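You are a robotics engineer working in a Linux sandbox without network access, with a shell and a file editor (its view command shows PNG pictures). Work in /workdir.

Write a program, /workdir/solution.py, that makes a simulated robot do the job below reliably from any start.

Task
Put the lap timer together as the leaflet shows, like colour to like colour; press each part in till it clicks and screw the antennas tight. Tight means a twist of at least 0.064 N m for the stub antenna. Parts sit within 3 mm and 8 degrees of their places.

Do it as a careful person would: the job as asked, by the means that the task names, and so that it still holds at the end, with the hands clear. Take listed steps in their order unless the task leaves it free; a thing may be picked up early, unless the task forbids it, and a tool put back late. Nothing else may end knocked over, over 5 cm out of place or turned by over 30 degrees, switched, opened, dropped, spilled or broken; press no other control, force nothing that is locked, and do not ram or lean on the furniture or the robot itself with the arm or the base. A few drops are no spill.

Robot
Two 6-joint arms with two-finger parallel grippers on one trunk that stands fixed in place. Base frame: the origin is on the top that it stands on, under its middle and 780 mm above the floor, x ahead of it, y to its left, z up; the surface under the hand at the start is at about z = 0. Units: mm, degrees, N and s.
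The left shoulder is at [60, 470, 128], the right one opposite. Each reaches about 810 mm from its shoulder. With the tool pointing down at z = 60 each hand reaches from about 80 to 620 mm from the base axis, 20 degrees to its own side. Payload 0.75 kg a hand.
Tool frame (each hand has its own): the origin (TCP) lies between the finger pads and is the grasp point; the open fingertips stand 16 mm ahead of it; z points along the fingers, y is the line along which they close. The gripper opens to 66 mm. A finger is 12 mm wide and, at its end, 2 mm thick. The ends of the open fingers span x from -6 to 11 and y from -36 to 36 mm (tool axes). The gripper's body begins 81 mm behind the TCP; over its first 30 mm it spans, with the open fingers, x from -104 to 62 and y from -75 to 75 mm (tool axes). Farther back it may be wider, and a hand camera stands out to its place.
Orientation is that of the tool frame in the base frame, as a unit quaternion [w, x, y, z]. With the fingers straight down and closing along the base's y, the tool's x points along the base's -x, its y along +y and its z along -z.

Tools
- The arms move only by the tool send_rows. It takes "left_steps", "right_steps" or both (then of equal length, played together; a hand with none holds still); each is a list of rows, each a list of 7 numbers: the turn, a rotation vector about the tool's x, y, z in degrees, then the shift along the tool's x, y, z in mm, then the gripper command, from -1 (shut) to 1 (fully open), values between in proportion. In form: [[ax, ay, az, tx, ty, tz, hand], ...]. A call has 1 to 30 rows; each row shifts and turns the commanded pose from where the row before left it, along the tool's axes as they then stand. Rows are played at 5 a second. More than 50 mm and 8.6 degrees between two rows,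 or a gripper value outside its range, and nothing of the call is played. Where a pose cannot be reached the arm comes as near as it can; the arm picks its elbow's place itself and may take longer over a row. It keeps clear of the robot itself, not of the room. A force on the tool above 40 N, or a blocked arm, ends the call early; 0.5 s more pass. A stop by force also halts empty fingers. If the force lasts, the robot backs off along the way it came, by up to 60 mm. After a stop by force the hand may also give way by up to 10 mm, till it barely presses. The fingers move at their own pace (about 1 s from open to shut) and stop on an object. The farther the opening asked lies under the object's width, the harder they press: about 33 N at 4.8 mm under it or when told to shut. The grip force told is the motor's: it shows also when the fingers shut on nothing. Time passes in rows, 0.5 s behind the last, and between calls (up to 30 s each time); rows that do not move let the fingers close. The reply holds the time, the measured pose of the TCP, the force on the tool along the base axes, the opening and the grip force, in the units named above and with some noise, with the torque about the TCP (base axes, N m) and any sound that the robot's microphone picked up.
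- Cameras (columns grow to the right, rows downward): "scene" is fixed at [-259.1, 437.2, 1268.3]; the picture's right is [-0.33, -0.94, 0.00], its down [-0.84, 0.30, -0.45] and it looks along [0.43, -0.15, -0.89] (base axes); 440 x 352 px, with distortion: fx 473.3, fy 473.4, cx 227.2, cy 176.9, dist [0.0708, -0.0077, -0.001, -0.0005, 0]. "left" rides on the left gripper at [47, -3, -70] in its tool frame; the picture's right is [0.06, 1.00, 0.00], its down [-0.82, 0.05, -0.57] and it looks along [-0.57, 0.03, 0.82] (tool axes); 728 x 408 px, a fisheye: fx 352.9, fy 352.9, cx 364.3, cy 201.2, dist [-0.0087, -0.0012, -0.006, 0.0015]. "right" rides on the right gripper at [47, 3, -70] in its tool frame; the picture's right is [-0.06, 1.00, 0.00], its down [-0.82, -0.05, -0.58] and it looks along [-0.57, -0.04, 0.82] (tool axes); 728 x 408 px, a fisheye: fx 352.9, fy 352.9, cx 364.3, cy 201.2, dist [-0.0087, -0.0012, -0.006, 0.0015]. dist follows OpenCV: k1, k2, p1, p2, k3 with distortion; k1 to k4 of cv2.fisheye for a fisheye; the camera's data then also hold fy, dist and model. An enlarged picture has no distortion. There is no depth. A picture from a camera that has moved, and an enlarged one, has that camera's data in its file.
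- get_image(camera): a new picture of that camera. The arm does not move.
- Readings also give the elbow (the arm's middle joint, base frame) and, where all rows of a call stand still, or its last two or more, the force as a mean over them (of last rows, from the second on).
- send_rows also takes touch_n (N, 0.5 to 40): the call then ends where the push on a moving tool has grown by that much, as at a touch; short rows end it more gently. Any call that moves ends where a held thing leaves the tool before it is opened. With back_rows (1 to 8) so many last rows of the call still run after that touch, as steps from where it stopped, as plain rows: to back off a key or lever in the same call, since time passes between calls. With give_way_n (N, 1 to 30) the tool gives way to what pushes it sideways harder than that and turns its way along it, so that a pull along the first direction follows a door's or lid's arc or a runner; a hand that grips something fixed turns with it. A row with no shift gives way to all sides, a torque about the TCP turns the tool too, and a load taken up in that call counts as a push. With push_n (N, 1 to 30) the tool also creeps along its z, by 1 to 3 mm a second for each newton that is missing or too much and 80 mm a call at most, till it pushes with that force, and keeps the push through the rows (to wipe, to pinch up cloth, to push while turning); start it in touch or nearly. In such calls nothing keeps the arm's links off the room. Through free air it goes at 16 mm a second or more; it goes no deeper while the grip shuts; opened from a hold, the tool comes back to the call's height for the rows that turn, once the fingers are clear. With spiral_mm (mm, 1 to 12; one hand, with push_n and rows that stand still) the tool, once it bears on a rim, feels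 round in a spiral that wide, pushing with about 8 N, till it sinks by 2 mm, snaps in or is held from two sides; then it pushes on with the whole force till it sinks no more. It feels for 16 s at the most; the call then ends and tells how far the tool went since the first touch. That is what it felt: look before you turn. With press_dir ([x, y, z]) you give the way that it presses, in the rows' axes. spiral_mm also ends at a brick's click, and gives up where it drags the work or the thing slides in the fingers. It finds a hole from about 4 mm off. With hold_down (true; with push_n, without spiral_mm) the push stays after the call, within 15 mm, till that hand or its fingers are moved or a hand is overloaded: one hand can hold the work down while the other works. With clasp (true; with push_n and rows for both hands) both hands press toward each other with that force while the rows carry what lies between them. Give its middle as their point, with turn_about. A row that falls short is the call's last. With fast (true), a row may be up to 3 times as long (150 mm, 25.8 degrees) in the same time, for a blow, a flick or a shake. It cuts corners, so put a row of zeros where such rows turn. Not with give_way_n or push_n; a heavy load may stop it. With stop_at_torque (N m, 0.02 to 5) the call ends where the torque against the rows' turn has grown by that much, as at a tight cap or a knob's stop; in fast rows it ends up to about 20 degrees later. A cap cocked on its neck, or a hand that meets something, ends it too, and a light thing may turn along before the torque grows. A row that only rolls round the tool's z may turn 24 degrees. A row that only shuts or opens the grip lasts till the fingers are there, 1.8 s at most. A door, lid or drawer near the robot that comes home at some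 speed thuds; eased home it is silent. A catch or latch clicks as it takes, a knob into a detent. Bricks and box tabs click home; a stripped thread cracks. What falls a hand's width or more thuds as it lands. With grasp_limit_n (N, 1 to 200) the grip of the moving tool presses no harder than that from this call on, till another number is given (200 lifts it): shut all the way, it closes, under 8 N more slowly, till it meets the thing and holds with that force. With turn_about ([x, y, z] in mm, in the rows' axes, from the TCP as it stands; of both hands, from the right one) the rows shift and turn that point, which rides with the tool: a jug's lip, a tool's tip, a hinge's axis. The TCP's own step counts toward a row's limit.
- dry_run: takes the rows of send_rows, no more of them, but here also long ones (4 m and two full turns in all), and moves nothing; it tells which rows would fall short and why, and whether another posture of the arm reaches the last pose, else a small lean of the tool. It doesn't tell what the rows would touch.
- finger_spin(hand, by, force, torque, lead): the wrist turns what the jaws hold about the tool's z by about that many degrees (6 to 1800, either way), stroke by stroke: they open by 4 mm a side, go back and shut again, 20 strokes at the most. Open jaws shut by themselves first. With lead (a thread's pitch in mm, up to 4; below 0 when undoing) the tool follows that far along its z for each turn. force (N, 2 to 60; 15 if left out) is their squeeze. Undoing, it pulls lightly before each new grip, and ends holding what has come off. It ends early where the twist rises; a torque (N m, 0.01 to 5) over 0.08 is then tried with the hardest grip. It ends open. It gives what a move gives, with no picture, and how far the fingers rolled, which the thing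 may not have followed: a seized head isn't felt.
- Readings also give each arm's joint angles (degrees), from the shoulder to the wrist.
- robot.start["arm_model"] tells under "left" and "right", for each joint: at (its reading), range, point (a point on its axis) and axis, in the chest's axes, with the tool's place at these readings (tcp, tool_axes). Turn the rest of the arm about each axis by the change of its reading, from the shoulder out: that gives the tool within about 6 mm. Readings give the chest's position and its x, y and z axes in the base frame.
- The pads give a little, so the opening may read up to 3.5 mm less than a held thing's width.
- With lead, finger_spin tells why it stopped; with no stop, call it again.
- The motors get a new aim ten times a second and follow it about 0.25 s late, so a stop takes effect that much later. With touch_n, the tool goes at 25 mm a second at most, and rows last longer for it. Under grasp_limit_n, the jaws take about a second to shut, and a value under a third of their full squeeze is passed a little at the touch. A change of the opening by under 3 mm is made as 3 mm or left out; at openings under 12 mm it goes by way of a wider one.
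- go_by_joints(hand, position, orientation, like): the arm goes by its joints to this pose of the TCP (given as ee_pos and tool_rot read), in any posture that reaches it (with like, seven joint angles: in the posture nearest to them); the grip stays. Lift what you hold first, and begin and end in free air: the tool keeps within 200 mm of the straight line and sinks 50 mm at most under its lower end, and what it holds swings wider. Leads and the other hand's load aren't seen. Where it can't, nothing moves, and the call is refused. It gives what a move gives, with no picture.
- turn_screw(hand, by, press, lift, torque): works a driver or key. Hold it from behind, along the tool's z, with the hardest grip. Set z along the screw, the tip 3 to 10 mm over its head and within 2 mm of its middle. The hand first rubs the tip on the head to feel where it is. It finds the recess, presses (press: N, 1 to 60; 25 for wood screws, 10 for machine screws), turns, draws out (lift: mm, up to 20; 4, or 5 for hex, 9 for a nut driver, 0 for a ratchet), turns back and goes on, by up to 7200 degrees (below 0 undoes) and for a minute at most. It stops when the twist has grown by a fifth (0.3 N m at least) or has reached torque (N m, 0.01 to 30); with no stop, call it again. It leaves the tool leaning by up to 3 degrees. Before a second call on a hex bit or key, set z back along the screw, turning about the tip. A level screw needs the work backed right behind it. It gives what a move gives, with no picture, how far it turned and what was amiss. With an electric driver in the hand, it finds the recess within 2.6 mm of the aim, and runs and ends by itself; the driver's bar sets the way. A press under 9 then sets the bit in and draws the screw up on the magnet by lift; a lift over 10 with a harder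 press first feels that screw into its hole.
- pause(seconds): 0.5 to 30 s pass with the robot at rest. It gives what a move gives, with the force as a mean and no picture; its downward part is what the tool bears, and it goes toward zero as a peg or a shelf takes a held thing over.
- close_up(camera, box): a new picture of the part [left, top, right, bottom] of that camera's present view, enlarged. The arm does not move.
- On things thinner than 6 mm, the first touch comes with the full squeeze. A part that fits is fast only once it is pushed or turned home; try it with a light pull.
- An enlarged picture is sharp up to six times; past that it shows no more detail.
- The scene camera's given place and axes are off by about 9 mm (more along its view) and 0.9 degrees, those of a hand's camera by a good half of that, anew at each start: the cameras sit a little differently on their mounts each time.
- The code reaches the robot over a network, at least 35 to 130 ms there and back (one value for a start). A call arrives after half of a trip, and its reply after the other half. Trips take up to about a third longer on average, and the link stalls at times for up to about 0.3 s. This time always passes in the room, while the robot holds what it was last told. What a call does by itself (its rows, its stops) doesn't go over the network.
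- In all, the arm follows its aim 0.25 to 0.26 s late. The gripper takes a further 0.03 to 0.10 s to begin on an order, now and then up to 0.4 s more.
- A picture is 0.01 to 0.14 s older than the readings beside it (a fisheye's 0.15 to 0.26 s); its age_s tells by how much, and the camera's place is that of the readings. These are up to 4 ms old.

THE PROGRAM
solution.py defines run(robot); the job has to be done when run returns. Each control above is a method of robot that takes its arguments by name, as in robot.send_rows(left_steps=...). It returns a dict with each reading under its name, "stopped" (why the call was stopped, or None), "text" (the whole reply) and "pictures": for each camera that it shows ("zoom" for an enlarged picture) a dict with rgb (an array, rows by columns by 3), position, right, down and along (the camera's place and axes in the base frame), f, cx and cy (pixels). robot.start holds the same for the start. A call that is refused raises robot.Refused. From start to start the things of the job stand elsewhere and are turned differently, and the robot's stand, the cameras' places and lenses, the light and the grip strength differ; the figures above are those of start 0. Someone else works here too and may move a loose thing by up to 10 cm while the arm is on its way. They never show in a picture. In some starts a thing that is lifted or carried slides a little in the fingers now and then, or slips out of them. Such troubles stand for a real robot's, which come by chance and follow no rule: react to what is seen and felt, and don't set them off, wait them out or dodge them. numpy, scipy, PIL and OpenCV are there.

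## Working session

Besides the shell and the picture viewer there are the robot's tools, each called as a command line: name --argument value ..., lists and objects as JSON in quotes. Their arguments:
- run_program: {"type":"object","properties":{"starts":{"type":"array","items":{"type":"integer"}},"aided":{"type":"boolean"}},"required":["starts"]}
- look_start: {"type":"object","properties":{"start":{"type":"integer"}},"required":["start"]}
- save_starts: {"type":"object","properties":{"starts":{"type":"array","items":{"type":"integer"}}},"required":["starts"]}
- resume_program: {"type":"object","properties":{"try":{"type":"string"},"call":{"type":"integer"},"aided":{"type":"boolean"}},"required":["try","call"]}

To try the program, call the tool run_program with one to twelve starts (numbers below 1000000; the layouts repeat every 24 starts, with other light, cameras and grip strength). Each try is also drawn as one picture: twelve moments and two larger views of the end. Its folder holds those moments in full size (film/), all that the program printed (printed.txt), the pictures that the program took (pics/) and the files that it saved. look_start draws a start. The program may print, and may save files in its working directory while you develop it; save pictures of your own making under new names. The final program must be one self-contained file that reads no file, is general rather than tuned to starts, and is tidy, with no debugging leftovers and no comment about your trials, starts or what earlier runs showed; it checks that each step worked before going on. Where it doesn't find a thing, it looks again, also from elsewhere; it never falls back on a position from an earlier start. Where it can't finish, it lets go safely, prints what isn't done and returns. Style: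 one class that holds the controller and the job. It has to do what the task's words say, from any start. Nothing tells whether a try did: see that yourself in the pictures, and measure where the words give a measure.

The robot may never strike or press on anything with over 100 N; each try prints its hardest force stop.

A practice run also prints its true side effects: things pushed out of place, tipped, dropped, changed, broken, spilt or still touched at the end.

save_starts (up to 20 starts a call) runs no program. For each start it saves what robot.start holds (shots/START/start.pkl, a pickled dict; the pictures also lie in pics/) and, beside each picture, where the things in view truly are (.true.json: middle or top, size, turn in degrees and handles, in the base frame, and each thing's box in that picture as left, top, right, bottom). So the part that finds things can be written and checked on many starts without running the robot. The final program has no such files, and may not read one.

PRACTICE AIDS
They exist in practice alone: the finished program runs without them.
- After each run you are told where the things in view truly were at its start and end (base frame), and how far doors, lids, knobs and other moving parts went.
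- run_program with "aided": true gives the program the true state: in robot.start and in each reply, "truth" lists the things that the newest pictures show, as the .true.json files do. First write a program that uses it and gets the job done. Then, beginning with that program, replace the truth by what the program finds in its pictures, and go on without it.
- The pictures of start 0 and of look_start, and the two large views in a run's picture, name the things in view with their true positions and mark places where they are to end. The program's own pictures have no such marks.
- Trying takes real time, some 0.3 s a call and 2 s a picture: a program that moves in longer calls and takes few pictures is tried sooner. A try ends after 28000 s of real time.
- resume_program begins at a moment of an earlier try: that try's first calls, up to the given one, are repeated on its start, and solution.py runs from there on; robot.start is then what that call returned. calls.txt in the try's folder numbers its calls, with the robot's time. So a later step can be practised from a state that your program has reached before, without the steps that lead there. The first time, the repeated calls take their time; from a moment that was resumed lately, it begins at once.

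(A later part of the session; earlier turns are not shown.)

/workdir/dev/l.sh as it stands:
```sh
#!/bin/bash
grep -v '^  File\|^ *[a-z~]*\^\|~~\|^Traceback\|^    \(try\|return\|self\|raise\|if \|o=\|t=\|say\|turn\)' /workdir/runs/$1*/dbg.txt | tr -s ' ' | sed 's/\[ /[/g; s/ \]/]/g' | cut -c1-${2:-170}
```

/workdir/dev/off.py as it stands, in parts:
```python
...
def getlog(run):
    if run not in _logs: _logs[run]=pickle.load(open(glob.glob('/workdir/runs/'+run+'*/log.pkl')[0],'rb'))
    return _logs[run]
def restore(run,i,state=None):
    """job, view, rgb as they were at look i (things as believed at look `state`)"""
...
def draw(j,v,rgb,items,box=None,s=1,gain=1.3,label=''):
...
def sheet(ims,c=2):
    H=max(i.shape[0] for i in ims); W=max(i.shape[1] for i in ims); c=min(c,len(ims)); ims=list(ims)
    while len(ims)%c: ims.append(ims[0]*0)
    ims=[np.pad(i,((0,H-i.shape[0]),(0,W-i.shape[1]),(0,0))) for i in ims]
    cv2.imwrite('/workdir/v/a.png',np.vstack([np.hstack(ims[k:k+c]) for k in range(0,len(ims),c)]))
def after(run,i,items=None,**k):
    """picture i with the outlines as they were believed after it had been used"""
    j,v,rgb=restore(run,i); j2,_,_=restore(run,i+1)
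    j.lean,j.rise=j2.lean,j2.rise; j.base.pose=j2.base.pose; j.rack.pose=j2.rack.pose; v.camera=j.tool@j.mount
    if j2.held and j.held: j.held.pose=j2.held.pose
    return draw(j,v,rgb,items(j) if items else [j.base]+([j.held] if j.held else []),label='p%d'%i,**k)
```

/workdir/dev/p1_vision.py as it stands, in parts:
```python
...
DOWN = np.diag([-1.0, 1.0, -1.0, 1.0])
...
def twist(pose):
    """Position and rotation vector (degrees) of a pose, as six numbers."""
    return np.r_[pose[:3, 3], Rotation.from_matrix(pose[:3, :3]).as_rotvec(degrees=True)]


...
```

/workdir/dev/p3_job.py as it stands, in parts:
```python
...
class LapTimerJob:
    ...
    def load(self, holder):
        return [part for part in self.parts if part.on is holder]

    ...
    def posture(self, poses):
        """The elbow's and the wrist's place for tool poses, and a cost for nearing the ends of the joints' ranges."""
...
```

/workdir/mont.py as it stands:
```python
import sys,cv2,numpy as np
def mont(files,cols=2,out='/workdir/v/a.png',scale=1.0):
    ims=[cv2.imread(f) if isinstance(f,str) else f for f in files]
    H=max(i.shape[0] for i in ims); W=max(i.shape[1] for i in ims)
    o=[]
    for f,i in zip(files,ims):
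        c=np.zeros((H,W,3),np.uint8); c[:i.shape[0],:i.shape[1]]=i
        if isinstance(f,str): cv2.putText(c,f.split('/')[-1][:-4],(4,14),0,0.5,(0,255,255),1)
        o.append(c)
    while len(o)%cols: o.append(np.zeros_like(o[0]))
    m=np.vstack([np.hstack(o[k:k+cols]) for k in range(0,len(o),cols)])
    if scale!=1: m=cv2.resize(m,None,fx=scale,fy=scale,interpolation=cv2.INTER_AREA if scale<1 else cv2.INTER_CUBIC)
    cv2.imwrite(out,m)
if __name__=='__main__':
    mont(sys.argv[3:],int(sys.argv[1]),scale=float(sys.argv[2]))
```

```bash
cd /workdir/dev && for s in 29 33 42; do echo "######## $s"; ./l.sh 036_start$s 175 | awk '/===== cell/{f=1} f' | grep -v 'p[0-9]* base\|p[0-9]* rack\|travelled' | head -62; done
```

```text
######## 29
===== cell #247 p64
 grip cost 121 tool [449.3 10.9 21.6 -28.1 -9.9 -102.2] open 27 2.2s
 ! call 249 ['left hand out of reach, approached as far as the arm can: row 12 (row 12: the arm is stretched; short by 9.0 mm and 3.0 degrees)']
 p65 seek cell 0.92 [437. -0.8 9. 0.2 1.6 164.8] 0s
 grip cost 130 DETOUR tool [424.6 -26.9 21. 26.4 -14.3 -100.4] open 27 4.7s
 ! call 253 ['left hand out of reach, approached as far as the arm can: row 2 (row 2: the arm is stretched; short by 13.0 mm and 0.0 degrees)']
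 p66 sight 0.76/268 0.67/263 [438.6 -1.4 8.5 0.3 2.7 164.5]
 p67 sight 0.95/324 [437.8 -1. 9. 0.4 3.4 164.1]
 ! call 270 ['stopped in row 4: the force on the tool passed its limit at 40 N (the readings are from after the stop)']
TROUBLE the arm met something on its way
===== cell #271 p68
 grip cost 130 DETOUR tool [425.5 -24.8 21.9 -14.4 -23.7 75.8] open 27 5.5s
 p69 seek cell 0.96 [439.2 3. 14.1 1.2 -1. 165.4] 0s
 grip cost 146 DETOUR tool [445.4 19.2 26.4 -27.3 -8.4 -100.8] open 27 3.8s
 p70 sight 0.88/322 [436.9 -0.6 15.1 1.4 0.3 164.4]
 p71 sight 0.85/399 [436.3 -0.4 15.1 1.4 0.4 164.4]
 p72 sight 0.79/464 0.71/466 [437.2 -0.2 15.1 1.5 0.8 164.3]
 p73 sight 0.78/463 0.69/465 [436.7 -0.1 14.9 1.5 0.9 164.3]
 grip #296 t 416.6 tool [444.3 15.8 26.8 -28.8 -8.8 -102.] F [-7.48, 6.63, 0.43] T [-0.08, -0.1, 0.07] w 17.0 elb 281.0
SET DOWN
 ! call 298 ['left hand out of reach, approached as far as the arm can: row 4 (row 4: the arm is stretched; short by 16.0 mm and 0.0 degrees)']
 ! call 303 ["stopped in row 10: touch"]
===== cell #306 p75
 grip cost 10 tool [171.1 258.9 20.4 -0.1 -0.1 45.2] open 40 0.1s
 p76 seek cell 0.97 [176.3 260.8 5.6 0. -1.2 136.2] 1s
 grip cost 9 tool [176.9 261.4 16.6 0.7 -0.7 46.2] open 40 0.2s
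 p77 sight 0.92/404 [175.5 260.5 6.9 0.5 0. 136.1]
 p78 sight 0.89/497 [175.3 261. 7.9 1. 1.2 136.1]
 p79 sight 0.91/613 [175.3 261. 8.2 1.1 1.6 136.]
 grip #319 t 453.6 tool [175.6 261.7 18.3 -0.3 1.3 46.] F [0.14, -0.5, 3.54] T [-0.03, 0.02, -0.04] w 17.0 elb 443.0
 p80 seek base 0.09 [355.5 347.2 -1.7 -0.5 -1.4 -131.7] 3s
 held 0.61 0.72/13 [-1.4 -0.1 -9.2 1.2 1.2 90.2] miss [-4.2 6.2 31.6]
 held 0.61 0.61/13 [-1.4 0.2 -9.3 1.1 1.1 90.5] miss [0.9 -0.2 13.4]
 held 0.58 0.62/13 [-1.4 0.2 -9.4 0.9 0.9 90.5] miss [0.8 -0.5 7.1]
 peck from [0.1 -2.8 4.6] #330
 held 0.62 0.66/13 [-1.6 -0.2 -9.3 1. 1. 90.] miss [-2.8 0.2 -5.9]
 held 0.58 0.62/13 [-1.5 0. -9.2 1.2 1.2 90.5] miss [-0.6 0. -6.1]
 before #336 t 482.6 tool [288.7 333.3 40.7 -0.8 -0.7 -88.6] F [-2.1, 1.0, 1.8] T [0.14, 0.15, -0.02] w 17.0 elb 451.1
 ! call 337 ['heard: snap', "stopped in row 19: touch"]
 pushed #338 t 489.7 tool [290.6 333.8 29.9 -0.5 -2.4 -88.5] F [-2.14, 0.89, 0.57] T [-0.14, -0.13, 0.01] w 17.0 elb 449.0
 seat 0.98 326 [-51.5 39.7 24.2 2.3 0. 0.5] off 0.9
===== cell #342 p86
 grip cost 32 tool [209.2 154.5 18.6 -7.1 -4.5 65.4] open 40 0.1s
 p87 seek cell 0.89 [201.3 165.3 6.1 -0. 1.4 154.9] 0s
 grip cost 11 tool [201.7 166.4 17.1 -0.8 0.7 64.9] open 40 0.1s
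 p88 sight 0.99/402 [200.8 165.4 7.5 -0.2 0.7 154.9]
 p89 sight 0.91/494 [201.1 165.5 8.4 0.2 2.3 154.9]
 p90 sight 0.85/631 0.73/641 [200.9 165. 8.9 -0.1 1. 154.6]
 p91 sight 0.77/612 0.76/622 [201.3 165.6 8.7 -0. 1.6 154.7]
 grip #358 t 515.5 tool [201.6 165.1 19.1 -0.6 0.7 65.1] F [-2.35, 5.06, 0.37] T [-0.12, -0.11, -0.03] w 17.0 elb 372.0
 held 0.61 0.62/13 [-1. -0. -9.7 1.2 1.2 90.1] miss [-2.5 4.1 30.]
 held 0.64 0.64/13 [-0.9 -0. -9.7 1.4 1.4 90.1] miss [-0.4 0.2 14.1]
 held 0.63 0.63/13 [-0.9 -0. -9.7 1.4 1.4 90.1] miss [0.2 -0.2 7.6]
 peck from [0.2 -2.3 3.9] #372
 held 0.46 0.67/64 SLID[2.2 -0. -1.5 -0. -1.6 -0.3] [-1.7 -0. -8.9 -1.1 -1.1 90.3] miss [0.9 -0.6 -2.9]
 before #376 t 542.8 tool [289.7 254.6 43.6 -1.5 -1.8 -88.6] F [-3.7, 4.1, 3.3] T [-0.27, -0.12, 0.01] w 17.0 elb 419.2
 ! call 377 ["stopped in row 18: touch"]
 pushed #378 t 554.5 tool [290.9 254.8 33.9 -1.1 -3.5 -88.] F [0.6, -0.6, 0.32] T [-0.04, 0.04, 0.02] w 16.8 elb 417.1
 p96 seek base 0.33 [234.5 320.7 -1.1 -0.6 -7.2 -177.] 2s
 held 0.34 0.60/64 SLID[0.7 0.1 -5.6 0. -5.4 -0.7] [-2.4 0.1 -3.4 -5.4 -5.4 90.9] miss [0.8 -0.9 -7.1]
 before #379 t 554.5 tool [289.5 253.5 34. -1.2 -3.4 -88.] F [0.6, -0.6, 0.32] T [-0.04, 0.04, 0.02] w 16.8 elb 417.1
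 ! call 380 ["stopped in row 13: touch"]
######## 33
===== cell #210 p58
 grip cost 652 tool [334.7 -43.5 19.6 -37.1 -23. 169.7] open 27 3.8s
 ! call 212 ['left hand out of reach, approached as far as the arm can: row 21 (row 21: the arm is stretched; short by 10.0 mm and 4.0 degrees)']
 ! call 213 ['left hand out of reach, approached as far as the arm can: row 2 (row 2: the arm is stretched; short by 9.0 mm and 2.0 degrees)']
 p59 seek cell 0.97 [354. -48.2 1.6 1.1 0.2 86.6] 0s
 grip cost 546 tool [348. -48. 13.2 -35.5 0.2 172.9] open 27 3.8s
 p60 sight 1.00/200 [349.7 -41.9 4.7 1.9 1. 87.9]
 p61 sight 0.99/252 [350.1 -42. 5.3 2.3 1.3 87.7]
 p62 sight 0.86/303 [350. -42.2 5.2 3.5 2.5 87.3]
 p63 sight 0.95/309 [350.4 -42.5 5.4 3.8 2.8 87.3]
 p64 sight 0.96/302 [350.4 -42.6 5.4 3.8 2.8 87.3]
 grip #245 t 345.8 tool [344.7 -43.4 17.5 -30.4 -0.2 174.9] F [-0.01, 0.62, 2.35] T [0.16, 0.19, 0.07] w 16.8 elb 232.0
 held 0.70 0.71/13 [0.8 -0.1 -12.6 19. -19. -88.5] miss [23.6 -0.1 31.8]
 held 0.64 0.72/13 [0.7 -0.2 -12.7 19. -19. -88.5] miss [0.8 -1.6 12.3]
 held 0.67 0.74/13 [0.8 -0.2 -12.7 18.9 -18.9 -88.6] miss [1.2 -0.8 8.4]
 peck from [0. -2.5 3.8] #261
 held 0.56 0.83/13 SLID[-0.4 0. -3.7 -0.1 6.5 0.3] [-1.3 0. -9.5 13.8 -13.7 -89.6] miss [1.1 -0. -0.5]
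 held 0.78 0.78/5 [-1.3 0.1 -9.6 12.9 -12.8 -89.8] miss [1.8 -0.6 -2.7]
 before #267 t 382.7 tool [245.2 341.6 43. -18.7 19.5 85.5] F [-1.2, 3.7, 8.2] T [-0.13, 0.21, -0.21] w 16.8 elb 478.1
 ! call 268 ["stopped in row 17: touch"]
 pushed #269 t 388.8 tool [242.1 343. 28.8 -19.8 19.8 85.5] F [2.35, -2.24, -5.56] T [0.01, -0.13, 0.08] w 15.0 elb 475.1
 held 0.24 0.61/64 SLID[3.6 0.1 -10.5 0.3 4.9 -0.9] [-5. 0.1 1.1 9.8 -9.9 -89.] miss [-0.6 -1. -4.6]
 before #270 t 388.8 tool [243. 341.8 29.7 -20.1 20.1 85.4] F [2.35, -2.24, -5.56] T [0.01, -0.13, 0.08] w 15.0 elb 475.1
 ! call 271 ["stopped in row 9: touch"]
 pushed #272 t 397.9 tool [243.3 342.9 29. -20.6 20. 86.1] F [0.77, 1.49, 2.73] T [-0.15, 0.16, 0.0] w 15.0 elb 475.1
TROUBLE the cell did not click
===== cell #273 p71
 held 0.56 0.61/13 [-3.9 0.1 1.1 8.6 -8.7 -89.1] miss [6.5 7.8 29.9]
 held 0.66 0.66/13 [-3.9 0.1 1.1 8.6 -8.7 -89.1] miss [0.7 -0.9 14.9]
 held 0.69 0.70/13 [-3.9 0.1 1.1 8.6 -8.7 -89.1] miss [0.4 -1.7 6.6]
 peck from [0.2 -2.3 4.6] #285
 held 0.35 0.81/13 SLID[0.1 -0. 1.2 -0.1 9.8 0.7] [-3.3 0.1 0.6 2.2 -2.2 -90.1] miss [0.7 -3.1 -4.1]
 held 0.52 0.64/13 SLID[-1.7 -0.2 2.2 0. 0.9 -0.3] [-1.4 -0.1 -1.6 1.5 -1.5 -89.8] miss [3.5 1.9 -8.4]
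 peck from [-0.1 -2.7 3.7] #294
 held 0.61 0.62/13 [-1.4 0. -1.5 1.4 -1.5 -89.6] miss [3.9 0.6 -3.8]
 held 0.64 0.69/13 [-1.4 -0. -1.5 1.3 -1.3 -89.6] miss [0.2 2.1 -5.1]
 before #300 t 437.7 tool [236.8 336.8 33.9 -1.5 0.9 85.6] F [-0.1, -1.6, 0.4] T [-0.02, -0.15, -0.03] w 14.3 elb 480.1
 ! call 301 ["stopped in row 9: touch"]
 pushed #302 t 442.6 tool [234.7 337.5 30. -1.4 1. 85.] F [-0.25, -1.74, -2.02] T [-0.08, -0.2, -0.04] w 14.3 elb 477.9
 held 0.64 0.70/13 [-1.3 -0.1 -1.6 1.4 -1.5 -89.7] miss [-1.1 1.6 -9.1]
 before #303 t 442.6 tool [235.6 336.7 30. -1.2 1.1 85.1] F [-0.25, -1.74, -2.02] T [-0.08, -0.2, -0.04] w 14.3 elb 477.9
 ! call 304 ["stopped in row 8: touch"]
 pushed #305 t 447.4 tool [234.9 337.4 30.3 -1.6 1. 85.] F [-1.84, 0.79, 3.03] T [0.03, 0.09, -0.02] w 14.3 elb 477.9
TROUBLE the cell did not click
===== cell #306 p79
 held 0.67 0.69/13 [-1.5 -0.1 -1.4 1.3 -1.3 -89.7] miss [0.9 0.4 29.3]
 held 0.66 0.68/13 [-1.5 -0.1 -1.4 1.3 -1.3 -89.7] miss [-0.6 -0.4 14.1]
 held 0.63 0.65/13 [-1.4 -0.1 -1.5 1.4 -1.4 -89.6] miss [2. -2.1 5.9]
 peck from [-0.2 -2.8 3.7] #317
 held 0.56 0.60/13 [-1.1 -0. -1.5 0.1 -0.2 -89.7] miss [1.5 0.2 -5.3]
 before #321 t 468.1 tool [238.5 334.4 33.7 -1.7 1.5 85.] F [-3.9, 2.9, 1.0] T [-0.15, -0.05, -0.03] w 14.3 elb 478.2
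 ! call 322 ["stopped in row 10: touch"]
 pushed #323 t 473.4 tool [237.3 335.7 30.2 -1.9 1. 85.1] F [-2.35, 1.12, 0.86] T [-0.15, -0.11, 0.02] w 14.0 elb 476.9
 held 0.39 0.59/13 SLID[0.4 0.3 -4.2 0. 4.1 0.5] [-1.3 0.2 2.7 -1.7 1.7 -90.3] miss [1.2 -0.1 -4.8]
 before #324 t 473.4 tool [238.1 334.5 30. -2. 1. 85.2] F [-2.35, 1.12, 0.86] T [-0.15, -0.11, 0.02] w 14.0 elb 476.9
 ! call 325 ["stopped in row 7: touch"]
 pushed #326 t 478.0 tool [237.5 335.7 30.1 -2. 1. 85.] F [-2.37, 1.44, 4.22] T [-0.05, -0.03, 0.04] w 14.0 elb 477.0
TROUBLE the cell did not click
===== cell #327 p84
 held 0.59 0.68/13 [-1.4 0.2 2.8 -2.4 2.3 -90.5] miss [3.9 -0.6 30.8]
 held 0.60 0.72/13 SLID[0.1 0.3 2.6 -0. 2.6 0.2] [-0.9 0.5 0.2 -3.8 3.8 -90.5] miss [-0.1 0.8 11.8]
 held 0.68 0.69/13 [-1. 0.5 0.4 -4.1 4. -90.5] miss [1.1 -1.3 7.3]
######## 42
===== cell #245 p64
 grip cost 9 tool [144.9 266.8 19.6 0.4 -1.4 40.3] open 40 0.1s
 p65 seek cell 0.89 [140.4 266.3 7. 1. 2.1 134.7] 0s
 grip cost 9 tool [141.4 267.2 18. -0.6 1.8 44.7] open 40 0.1s
 p66 sight 0.87/355 [142.7 266.2 7.6 1.5 3.2 135.2]
 p67 sight 0.91/428 [143.7 265.7 8.9 0.9 1.7 135.6]
 p68 sight 0.96/499 [144.1 266.5 8.7 0.4 0.5 135.9]
 p69 sight 0.97/506 [143.8 266.8 8.5 0.3 0.2 136.]
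 grip #263 t 355.6 tool [145.6 268.1 18.9 -0.1 0.4 45.9] F [0.51, -1.59, 3.91] T [0.25, 0.05, -0.08] w 17.0 elb 460.9
 p70 seek base 0.11 [290.8 359. -2.4 1.2 -0.7 -81.6] 2s
 held 0.81 0.81/5 [-1.8 0.1 -9.8 0.6 0.6 90.1] miss [-12.4 10.9 30.4]
 held 0.82 0.82/5 [-1.8 -0. -9.7 0.6 0.6 90.] miss [-1.4 -0.1 13.]
 held 0.68 0.74/13 [-1.7 0.2 -9.9 0.4 0.4 90.1] miss [0.5 -0.9 7.4]
 peck from [0.6 -2. 4.4] #279
 held 0.52 0.69/13 SLID[-0.2 -0.1 -2. -0. -6.1 0.3] [-1.7 -0.1 -8.6 -4.9 -5. 89.6] miss [-1.5 -0.3 -6.]
 before #283 t 386.0 tool [233.9 331. 40.2 -0.7 -0.3 -87.2] F [-3.6, 4.3, 3.3] T [-0.21, -0.12, 0.01] w 17.0 elb 474.0
 ! call 284 ["stopped in row 14: touch"]
 pushed #285 t 392.1 tool [234.6 331.7 34.7 -0.5 -0.5 -87.3] F [-0.46, 1.45, -1.62] T [-0.09, -0.23, -0.09] w 16.7 elb 471.0
 held 0.36 0.63/13 SLID[1.4 0. -6.1 0. -1.7 -0.1] [-3. -0.1 -2.6 -6.3 -6.3 89.6] miss [-1.3 0.3 -5.5]
 before #286 t 392.1 tool [234.1 330.2 34.7 -0.6 -0.5 -87.3] F [-0.46, 1.45, -1.62] T [-0.09, -0.23, -0.09] w 16.7 elb 471.0
 ! call 287 ["stopped in row 12: touch"]
 pushed #288 t 397.8 tool [235.5 331.4 30.4 -0.6 -1.2 -87.] F [-0.92, 0.81, 5.98] T [0.15, 0.06, -0.04] w 14.6 elb 469.9
TROUBLE the cell did not click
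===== cell #289 p75
 held 0.54 0.69/13 SLID[0.4 -0. -3.2 0. -0.2 -0.1] [-3.5 -0.1 0.6 -6.5 -6.5 89.7] miss [3.1 -1.5 34.9]
 held 0.73 0.73/13 [-3.5 -0. 0.6 -6.4 -6.3 90.] miss [-0.7 -0.3 14.]
 held 0.76 0.76/5 [-3.5 -0. 0.6 -6.4 -6.3 89.9] miss [-0.8 0.4 7.1]
 peck from [-0.1 -2.6 4.2] #299
 held 0.47 0.62/13 SLID[-0.5 0.1 -1.3 0.1 -6. -0.3] [-4. -0. 1.5 -11.2 -11.2 89.7] miss [-0.3 -0.7 -5.]
 before #303 t 416.9 tool [233.2 329.2 30.5 6.2 6.3 -86.6] F [-4.2, 4.2, 4.3] T [-0.29, -0.16, -0.01] w 14.6 elb 454.0
 ! call 304 ["stopped in row 8: touch"]
 pushed #305 t 421.6 tool [233.8 330.7 30.5 6.3 6.2 -86.4] F [-3.88, 2.65, 2.18] T [-0.13, -0.23, -0.04] w 14.6 elb 455.0
 held 0.60 0.62/13 [-4.1 -0. 1.6 -11.4 -11.3 89.7] miss [-0.3 -0.7 -4.9]
 before #306 t 421.6 tool [233.3 329.1 30.5 6.4 6.2 -86.4] F [-3.88, 2.65, 2.18] T [-0.13, -0.23, -0.04] w 14.6 elb 455.0
 ! call 307 ["stopped in row 8: touch"]
 pushed #308 t 426.5 tool [233.9 330.6 30.4 6.4 6.2 -86.3] F [-0.71, 0.46, 5.07] T [0.0, -0.06, 0.0] w 14.6 elb 454.8
TROUBLE the cell did not click
===== cell #309 p80
 held 0.62 0.62/13 [-4.1 -0.1 1.7 -11.3 -11.3 89.6] miss [2.9 -1.1 33.7]
 held 0.61 0.62/13 [-4.1 -0. 1.7 -11.4 -11.3 89.7] miss [-1.3 -2.4 13.6]
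 held 0.61 0.62/13 [-4.1 0.1 1.6 -11.4 -11.2 90.] miss [-0.5 -0.4 6.4]
 peck from [0.3 -2.3 4.] #322
 held 0.56 0.59/13 [-4.2 -0.1 2. -12.4 -12.4 89.4] miss [-0.8 -1.5 -3.1]
 before #326 t 449.9 tool [231.4 331.3 31.6 17. 4.9 -85.5] F [-4.4, 3.9, 10.0] T [-0.31, 0.03, 0.0] w 14.6 elb 453.0
 ! call 327 ['stopped in row 8: the force on the tool passed its limit at 43 N (the readings are from after the stop)']
 pushed #328 t 454.5 tool [232. 332.4 31.5 17.3 4.8 -85.8] F [-1.7, 0.92, 5.83] T [-0.08, -0.02, -0.06] w 14.6 elb 453.0
 held 0.55 0.59/64 [-4.3 -0.2 1.5 -11.9 -11.9 89.3] miss [-0.8 -1.4 -3.6]
 before #329 t 454.5 tool [231.5 331.2 31.5 17.3 4.8 -85.8] F [-1.7, 0.92, 5.83] T [-0.08, -0.02, -0.06] w 14.6 elb 453.0
 ! call 330 ["stopped in row 8: touch"]
 pushed #331 t 462.7 tool [232. 332.5 31.6 17.5 4.5 -86.2] F [-2.22, 0.44, 6.32] T [-0.07, -0.05, -0.02] w 14.6 elb 454.0
TROUBLE the cell did not click
===== cell #332 p85
 held 0.57 0.58/13 [-4.2 -0.1 2.1 -12.4 -12.3 89.4] miss [0.4 -0.9 30.6]
 held 0.59 0.63/13 [-4.2 -0.1 2.1 -12.4 -12.4 89.4] miss [-0.7 -1.7 14.6]
 held 0.55 0.61/13 [-4.2 -0.1 2.1 -12.4 -12.4 89.5] miss [-0.8 -2.1 6.7]
 peck from [0.2 -2.5 4.2] #346
 held 0.56 0.60/13 [-4.3 -0.2 1.4 -11.7 -11.7 89.3] miss [-1.1 -1. -3.7]
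 before #350 t 487.1 tool [231.1 331.8 31.5 18.1 6.3 -84.9] F [-5.7, 4.5, 11.0] T [-0.26, 0.09, 0.0] w 14.6 elb 449.0
 ! call 351 ['stopped in row 7: the force on the tool passed its limit at 44 N (the readings are from after the stop)']
 pushed #352 t 491.7 tool [231.8 332.8 31.7 18.5 6.3 -85.1] F [-1.8, 0.56, 6.15] T [-0.06, 0.07, -0.04] w 14.6 elb 449.0
 held 0.54 0.59/64 [-4.3 -0.2 1.5 -11.8 -11.8 89.4] miss [-1. -1.1 -3.5]
TROUBLE the cell did not click
```

```bash
cd /workdir/dev && python3 - <<'E'
from off import *
ims=[]
for run,ps in (('036_start42',(72,73,74)),('036_start29',(94,95,96))):
    for i in ps: ims.append(after(run,i,box=(60,60,600,520),s=0.85,gain=1.6))
sheet(ims,3)
E
./l.sh 036_start42 175 | awk '/===== cell/{f=1} f' | sed -n 1,32p | grep 'base\|rack'; ./l.sh 036_start29 175 | grep 'p8[0-9] base\|p9[0-9] base'
```

```text
 p64 base 0.68 253 [276.2 304.5 2.4] lean [3.4 0.1] rise -0.9 
 p64 rack 0.68 507 [249.2 74.3 3.3] lean [3.3 0.] rise -0.8 
 p70 base 0.48 171 [288.7 295.8 3.] lean [3.4 -0.3] rise -1.3 multi 0.48 
 p70 seek base 0.11 [290.8 359. -2.4 1.2 -0.7 -81.6] 2s
 p71 base 0.48 181 [288.5 296. 3.2] lean [3.3 -0.4] rise -1.2 multi 0.48 
 p72 base 0.53 169 [288.7 296.2 3.2] lean [3.2 -0.3] rise -1.4 multi 0.53 
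 p73 base 0.40 178 [288.9 297.2 3.4] lean [3. -0.3] rise -1.1 multi 0.40 
 p74 base 0.41 153 [289. 297.2 3.6] lean [2.8 -0.2] rise -1.0 multi 0.41 
 p80 base 0.52 148 [343.2 296.7 1.4] lean [-0.9 -1.1] rise 0.2 multi 0.32 
 p81 base 0.51 129 [342.3 296.6 1.5] lean [-0.9 -1.1] rise 0.2 multi 0.51 
 p82 base 0.51 129 [342.1 296.8 1.5] lean [-1. -1.2] rise -0.0 multi 0.51 
 p83 base 0.54 126 [341.9 296.9 1.4] lean [-0.9 -1.1] rise -0.1 multi 0.54 
 p84 base 0.56 120 [341.8 296.9 1.5] lean [-0.7 -1.] rise -0.2 multi 0.56 
 p85 base 0.56 203 [342.6 297.2 1.4] lean [-0.8 -0.9] rise 0.3 multi 0.56 
 p86 base 0.76 275 [336.5 302.7 1.5] lean [-0.8 -0.2] rise 1.3 
 p92 base 0.80 160 [339.3 296.8 1.6] lean [-1.2 -0.8] rise 0.7 
 p93 base 0.62 107 [339.1 296.9 1.7] lean [-1.2 -1.] rise 1.1 
 p94 base 0.58 108 [339.2 296.8 1.7] lean [-1.2 -1.] rise 1.1 multi 0.58 
 p95 base 0.58 82 [339.1 297.1 1.6] lean [-1.3 -1.1] rise 1.1 multi 0.58 
 p96 base 0.40 82 [339.1 297.1 1.6] lean [-1.3 -1.1] rise 1.1 multi 0.40 FAILED
 p97 base 0.75 153 [340. 296.4 1.9] lean [-1.5 -0.5] rise 0.8 
 p98 base 0.69 139 [340.1 296.6 1.9] lean [-1.5 -0.5] rise 0.8 
 p99 base 0.70 103 [339.8 296.6 1.8] lean [-1.5 -0.5] rise 0.9 
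```

View /workdir/v/a.png

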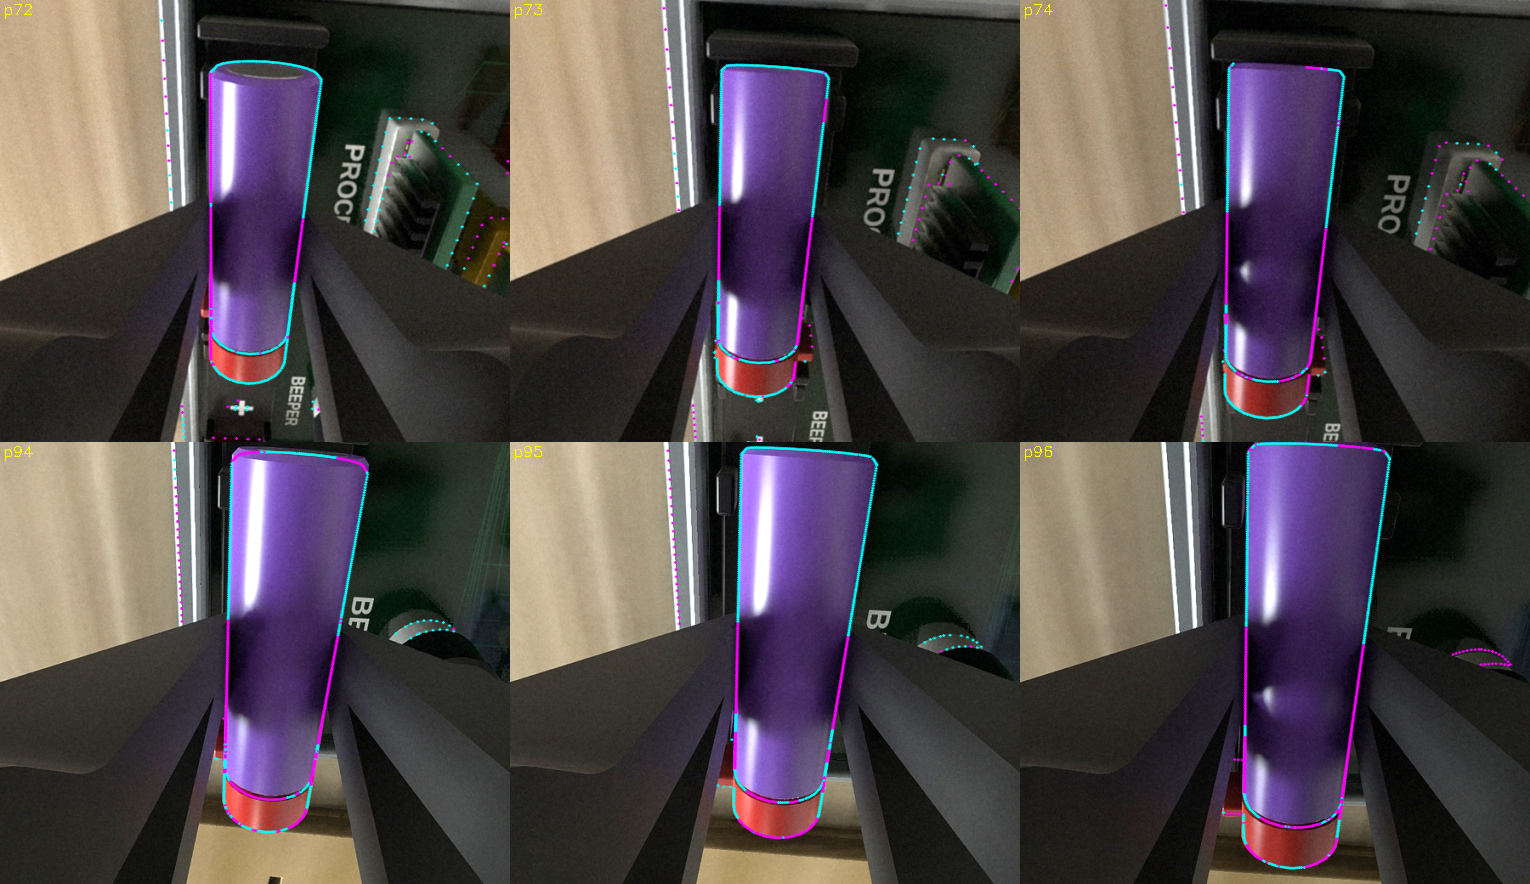

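```bash
cd /workdir/dev && ./l.sh 036_start32 175 | awk '/===== cell/{f=1} /===== hood/{f=0} f' | grep -v 'p[0-9]* base\|p[0-9]* rack\|travelled\|held\|peck\|before' | head -70; python3 - <<'E'
from off import *
ims=[]
for run,ps in (('036_start29',(64,67,69,73)),('036_start33',(58,60,61,64))):
    for i in ps:
        j,v,rgb=restore(run,i); ims.append(draw(j,v,rgb,[],s=0.5,label=run[-2:]+' p%d'%i))
sheet(ims,4)
E
```

```text
===== cell #238 p63
 grip cost 49 tool [186. 179. 19.2 0.9 -12.5 -174.8] open 27 0.5s
 p64 seek cell 0.95 [184.9 176.8 2.7 0.2 1.1 -87.9] 0s
 grip cost 100 DETOUR tool [161. 177.5 15.8 -7.2 0.4 2.2] open 27 3.2s
 p65 sight 0.99/289 [190.2 174. 5.2 2.4 -1. -88.1]
 p66 sight 0.99/329 [189.8 173.4 6.3 2.2 -0.8 -88.5]
 p67 sight 0.97/372 [188.9 173.3 6.5 1.8 -0.5 -88.8]
 grip #252 t 336.1 tool [164.9 174.5 18.5 -7. -1.9 1.2] F [0.26, -1.0, 5.06] T [0.12, 0.13, 0.03] w 17.0 elb 399.8
SET DOWN
 ! call 259 ["stopped in row 5: touch"]
===== cell #262 p69
 grip cost 44 tool [190.6 116.9 32. -0.8 -0. 0.] open 27 0.2s
 p70 seek cell 0.91 [194.6 118.4 19.6 2. -2. -89.6] 1s
 grip cost 42 tool [195. 118.4 32.6 0. -2.5 0.3] open 27 0.3s
 p71 sight 0.91/338 [193.3 117.7 21.5 1.1 -1.1 -90.]
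 p72 sight 0.87/396 [192.3 117.8 22.1 0.5 -0.5 -90.3]
 p73 sight 0.76/461 0.60/481 [191.1 117.7 23.1 -0.1 0.2 -90.4]
 p74 sight 0.76/452 0.56/475 [190.9 117.6 23.2 -0.2 0.3 -90.5]
 grip #280 t 368.8 tool [192.3 117.5 36.8 0. 0.2 -0.5] F [1.15, -3.02, -0.76] T [0.19, 0.03, -0.01] w 17.0 elb 346.9
TROUBLE the cell slipped out of the fingers
===== cell #284 p75
 p75 seek cell 0.76 [158.6 76.5 9.3 1.3 -1.6 -102.7] 0s
 grip cost 28 tool [161.5 75.8 20. 1.1 10.2 -12.6] open 40 0.2s
 p77 seek cell 0.86 [161.8 80.1 13.3 8.6 -10.1 -98.2] 1s
 grip cost 48 tool [163.3 82.8 23.9 -15.7 1.5 -11.8] open 40 0.4s
 p78 sight 0.98/355 [157.3 78.3 16.4 14.5 -16.9 -98.1]
 ! call 293 ["left hand out of reach, approached as far as the arm can: row 4 (row 4: the arm would meet the robot's body; short by 7.0 mm and 2.0 degrees)"]
 p79 sight 0.92/394 [157.3 75.7 17.3 15. -17.4 -98.1]
 ! call 295 ["left hand out of reach, approached as far as the arm can: row 2 (row 2: the arm would meet the robot's body; short by 8.0 mm and 1.0 degrees)"]
 ! call 296 ["left hand out of reach, approached as far as the arm can: row 2 (row 2: the arm would meet the robot's body; short by 6.0 mm and 0.0 degrees)"]
 ! call 297 ["left hand out of reach, approached as far as the arm can: row 2 (row 2: the arm would meet the robot's body; short by 7.0 mm and 1.0 degrees)"]
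 ! call 298 ["left hand out of reach, approached as far as the arm can: row 2 (row 2: the arm would meet the robot's body; short by 7.0 mm and 1.0 degrees)"]
 ! call 299 ["left hand out of reach, approached as far as the arm can: row 2 (row 2: the arm would meet the robot's body; short by 7.0 mm and 1.0 degrees)"]
 ! call 300 ["left hand out of reach, approached as far as the arm can: row 2 (row 2: the arm would meet the robot's body; short by 7.0 mm and 1.0 degrees)"]
 ! call 301 ["left hand out of reach, approached as far as the arm can: row 2 (row 2: the arm would meet the robot's body; short by 6.0 mm and 1.0 degrees)"]
 p80 sight 0.90/406 [156.7 76. 18.5 14.9 -17.2 -98.1]
 ! call 303 ["left hand out of reach, approached as far as the arm can: row 2 (row 2: the arm would meet the robot's body; short by 6.0 mm and 0.0 degrees)"]
 ! call 304 ["left hand out of reach, approached as far as the arm can: row 2 (row 2: the arm would meet the robot's body; short by 7.0 mm and 0.0 degrees)"]
 ! call 305 ["left hand out of reach, approached as far as the arm can: row 2 (row 2: the arm would meet the robot's body; short by 5.0 mm and 0.0 degrees)"]
 ! call 306 ["left hand out of reach, approached as far as the arm can: row 2 (row 2: the arm would meet the robot's body; short by 7.0 mm and 0.0 degrees)"]
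 ! call 307 ["left hand out of reach, approached as far as the arm can: row 3 (row 3: the arm would meet the robot's body; short by 6.0 mm and 0.0 degrees)"]
 ! call 308 ["left hand out of reach, approached as far as the arm can: row 2 (row 2: the arm would meet the robot's body; short by 7.0 mm and 1.0 degrees)"]
 p81 sight 0.86/427 [156.4 76. 19.1 14.4 -16.6 -98.4]
 ! call 310 ["left hand out of reach, approached as far as the arm can: row 2 (row 2: the arm would meet the robot's body; short by 6.0 mm and 0.0 degrees)"]
 ! call 311 ["left hand out of reach, approached as far as the arm can: row 2 (row 2: the arm would meet the robot's body; short by 6.0 mm and 0.0 degrees)"]
 ! call 312 ["left hand out of reach, approached as far as the arm can: row 2 (row 2: the arm would meet the robot's body; short by 6.0 mm and 0.0 degrees)"]
 ! call 313 ["left hand out of reach, approached as far as the arm can: row 2 (row 2: the arm would meet the robot's body; short by 7.0 mm and 0.0 degrees)"]
 ! call 314 ["left hand out of reach, approached as far as the arm can: row 2 (row 2: the arm would meet the robot's body; short by 6.0 mm and 0.0 degrees)"]
 ! call 315 ["left hand out of reach, approached as far as the arm can: row 2 (row 2: the arm would meet the robot's body; short by 6.0 mm and 0.0 degrees)"]
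 p82 sight 0.87/425 [156.2 76.1 19. 14.1 -16.3 -98.5]
TROUBLE the hand did not get to the cell
 ! call 317 ["left hand out of reach, approached as far as the arm can: row 1 (row 1: the arm would meet the robot's body; short by 11.0 mm and 0.0 degrees)"]
===== cell #317 p83
 grip cost 65 tool [158.7 78.3 29.6 -14.2 6.2 -15.3] open 40 0.6s
 ! call 318 ["left hand out of reach, approached as far as the arm can: row 1 (row 1: the arm would meet the robot's body; short by 4.0 mm and 0.0 degrees)"]
 p84 seek cell 0.89 [158.9 78.6 14.9 9.9 -12.4 -99.6] 0s
 grip cost 61 tool [161.8 78.2 25.6 0.6 10. -10.1] open 40 0.3s
 p85 sight 0.99/336 [160.6 79.6 16.7 13.7 -17. -98.4]
 p86 sight 0.98/416 [159.9 78.4 18. 14.3 -17.6 -98.6]
 p87 sight 0.87/496 [159.8 78.2 18.8 13.8 -17. -98.9]
 p88 sight 0.87/487 [160.1 78.4 18.5 13.8 -17. -98.9]
 grip #337 t 428.2 tool [161.4 78.5 29.5 0.1 4.8 -9.9] F [1.13, -4.09, -0.47] T [-0.17, -0.12, -0.03] w 17.0 elb 316.9
 ! call 357 ['heard: snap', "stopped in row 15: touch"]
 pushed #358 t 460.5 tool [233. 341.9 32.1 -18.8 19.2 83.4] F [-0.67, 1.37, 4.27] T [-0.09, 0.01, 0.04] w 17.0 elb 476.9
 seat 0.96 312 [-51.3 39.1 23.9 -0.6 0. 0.1] off 0.4
===== cell #362 p95
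 grip cost 148 tool [150. 11.9 21.5 13.8 10.3 75.4] open 27 2.0s
 p96 seek cell 0.94 [151.5 12. 1.6 -0.7 0.2 165.6] 1s
 grip cost 107 tool [155.2 12.1 14.2 13.2 10.3 75.1] open 27 2.0s
 p97 sight 0.94/328 [151.3 11.7 2.7 -1. -2. 164.4]
```

View /workdir/v/a.png

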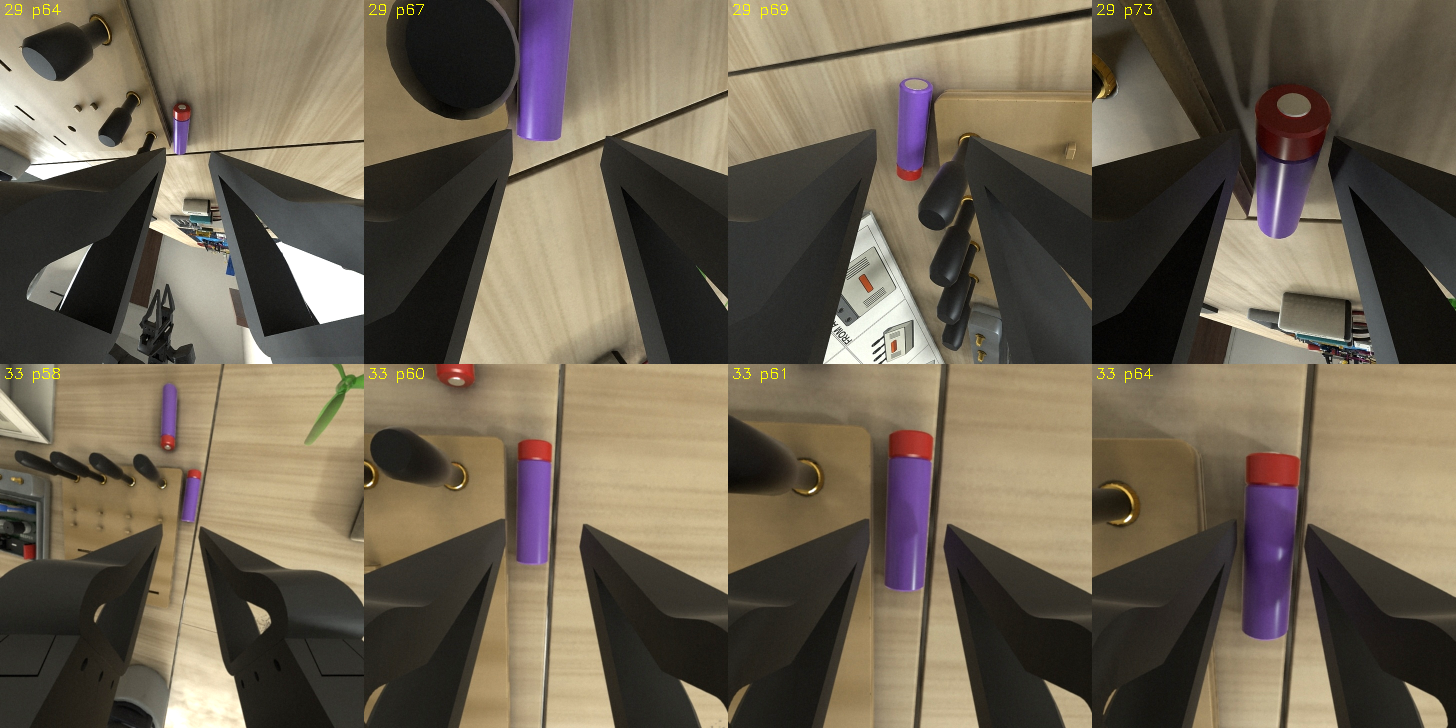

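```bash
cd /workdir/dev && grep -c "meet the robot" ../runs/03[3-6]*/dbg.txt | grep -v ':0'; python3 - <<'E'
from off import *
for run,ps in (('036_start32',(78,79,80,81,82,87,88)),):
    log=getlog(run)
    for i in ps:
        l=log[i]; j,v,rgb=restore(run,i); e,w,c=j.posture(np.array([j.tool])); print(i,l['q'],twist(l['read']@DOWN),w,(w-j.shoulder)@(0.974,0.225,0),c)
print(j.arm['range'],j.links,j.shoulder)
import os
rows=[]
for d in glob.glob('/workdir/runs/03[3-6]*/log.pkl'):
    for i,l in enumerate(pickle.load(open(d,'rb'))): rows.append((l['q'][0],d.split('/')[-2],i,l['q'],twist(l['read']@DOWN)))
rows.sort(key=lambda r:r[0])
seen=set()
for r in rows:
    if r[1] not in seen or r[0]<-72: print(r[1:]); seen.add(r[1])
    if len(seen)>10: break
E
```

```text
../runs/033_start24/dbg.txt:11
../runs/034_start28/dbg.txt:135
../runs/034_start30/dbg.txt:2
../runs/034_start34/dbg.txt:43
../runs/034_start35/dbg.txt:13
../runs/034_start38/dbg.txt:1
../runs/036_start32/dbg.txt:22
78 [71.5, 4.4, 0.0, 116.1, 6.7, 45.9, 55.2] [167.3  96.3  76.8 -14.4  -1.4 -12.2] [[167.9 146.2 271.4]] [32.2] [0.6]
79 [76.5, 5.9, 0.0, 119.6, -2.7, 37.7, 64.7] [157.4  89.7  54.5 -15.1  -7.5 -13.6] [[137.9 144.3 246.8]] [2.6] [481.1]
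80 [76.6, 6.4, 0.0, 119.6, -3.4, 37.2, 65.4] [157.9  88.7  52.6 -15.1  -7.9 -13.5] [[137.2 143.2 244.8]] [1.7] [513.1]
81 [76.9, 7.6, 0.0, 119.4, -4.2, 36.4, 66.2] [158.4  86.4  45.8 -14.7  -8.1 -13.5] [[136.7 139.8 238.3]] [0.4] [559.8]
82 [76.9, 7.7, 0.0, 119.2, -4.2, 36.4, 66.3] [158.   85.4  46.  -14.8  -8.1 -13.5] [[136.3 139.1 238.3]] [-0.1] [581.1]
87 [75.2, 20.2, 0.0, 102.7, 0.7, 58.8, 64.9] [161.9  77.6  26.3   1.5   1.1  -9.9] [[165.4  72.1 227.5]] [13.1] [183.8]
88 [74.9, 20.0, 0.0, 102.7, 1.4, 59.1, 64.2] [161.8  77.9  27.8   1.3   1.7  -9.9] [[167.3  72.8 229. ]] [15.2] [141.6]
[[-175.0, 175.0], [-104.0, 70.0], [0.0, 0.0], [2.0, 178.0], [-175.0, 175.0], [-105.0, 126.0], [-175.0, 175.0]] [305.9 300.  199.7] [ 60. 470. 128.]
('036_start40', 122, [-17.2, -18.1, 0.0, 124.2, -0.8, 75.9, -116.8], array([291. , 545.5, 148.9,  -2.3,   1.6, -99.7]))
('033_start46', 104, [-17.0, -16.3, 0.0, 123.0, 6.5, 71.9, -17.5], array([320.7, 527.2, 147.7,  -5.4,  -3.3,   1.5]))
('034_start26', 82, [-15.9, -24.6, 0.0, 130.4, 1.3, 74.2, -8.1], array([270.8, 525.4, 144.4,  -1.3,  -0.5,   8.3]))
('036_start34', 87, [-14.5, -20.6, 0.0, 126.0, 1.2, 76.2, -131.5], array([ 288.5,  526.2,  150.7,   -2.1,   -1. , -116.6]))
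('036_start32', 125, [-14.2, -10.5, 0.0, 123.2, -3.8, 67.1, -113.7], array([ 328.6,  549.4,  118.4,    1.9,    3.4, -101. ]))
('033_start31', 84, [-12.8, -23.8, 0.0, 140.7, 0.1, 63.3, -91.6], array([256.7, 513. ,  91. ,  -0.2,   0. , -78.7]))
('034_start25', 80, [-12.7, -27.6, 0.0, 130.6, 1.0, 79.5, -109.3], array([254.6, 508.7, 154.4,  -2.9,   0.2, -96.3]))
('036_start25', 86, [-12.4, -27.1, 0.0, 130.9, 1.6, 79.5, -108.9], array([254. , 505.4, 151. ,  -4. ,   0.1, -96. ]))
('036_start30', 106, [-11.3, -31.5, 0.0, 133.5, 4.3, 78.3, 83.1], array([246.7, 493.8, 153.1,  -3.6,   3. ,  95.3]))
('036_start28', 87, [-8.5, -19.8, 0.0, 125.6, 2.4, 73.1, 15.8], array([305.8, 499.6, 149.6,  -2.4,  -1.1,  25. ]))
('033_start36', 77, [-8.2, -27.8, 0.0, 144.0, -1.9, 65.5, 78.6], array([233.5, 500.1,  89.4,   2.6,   0.3,  86. ]))
```

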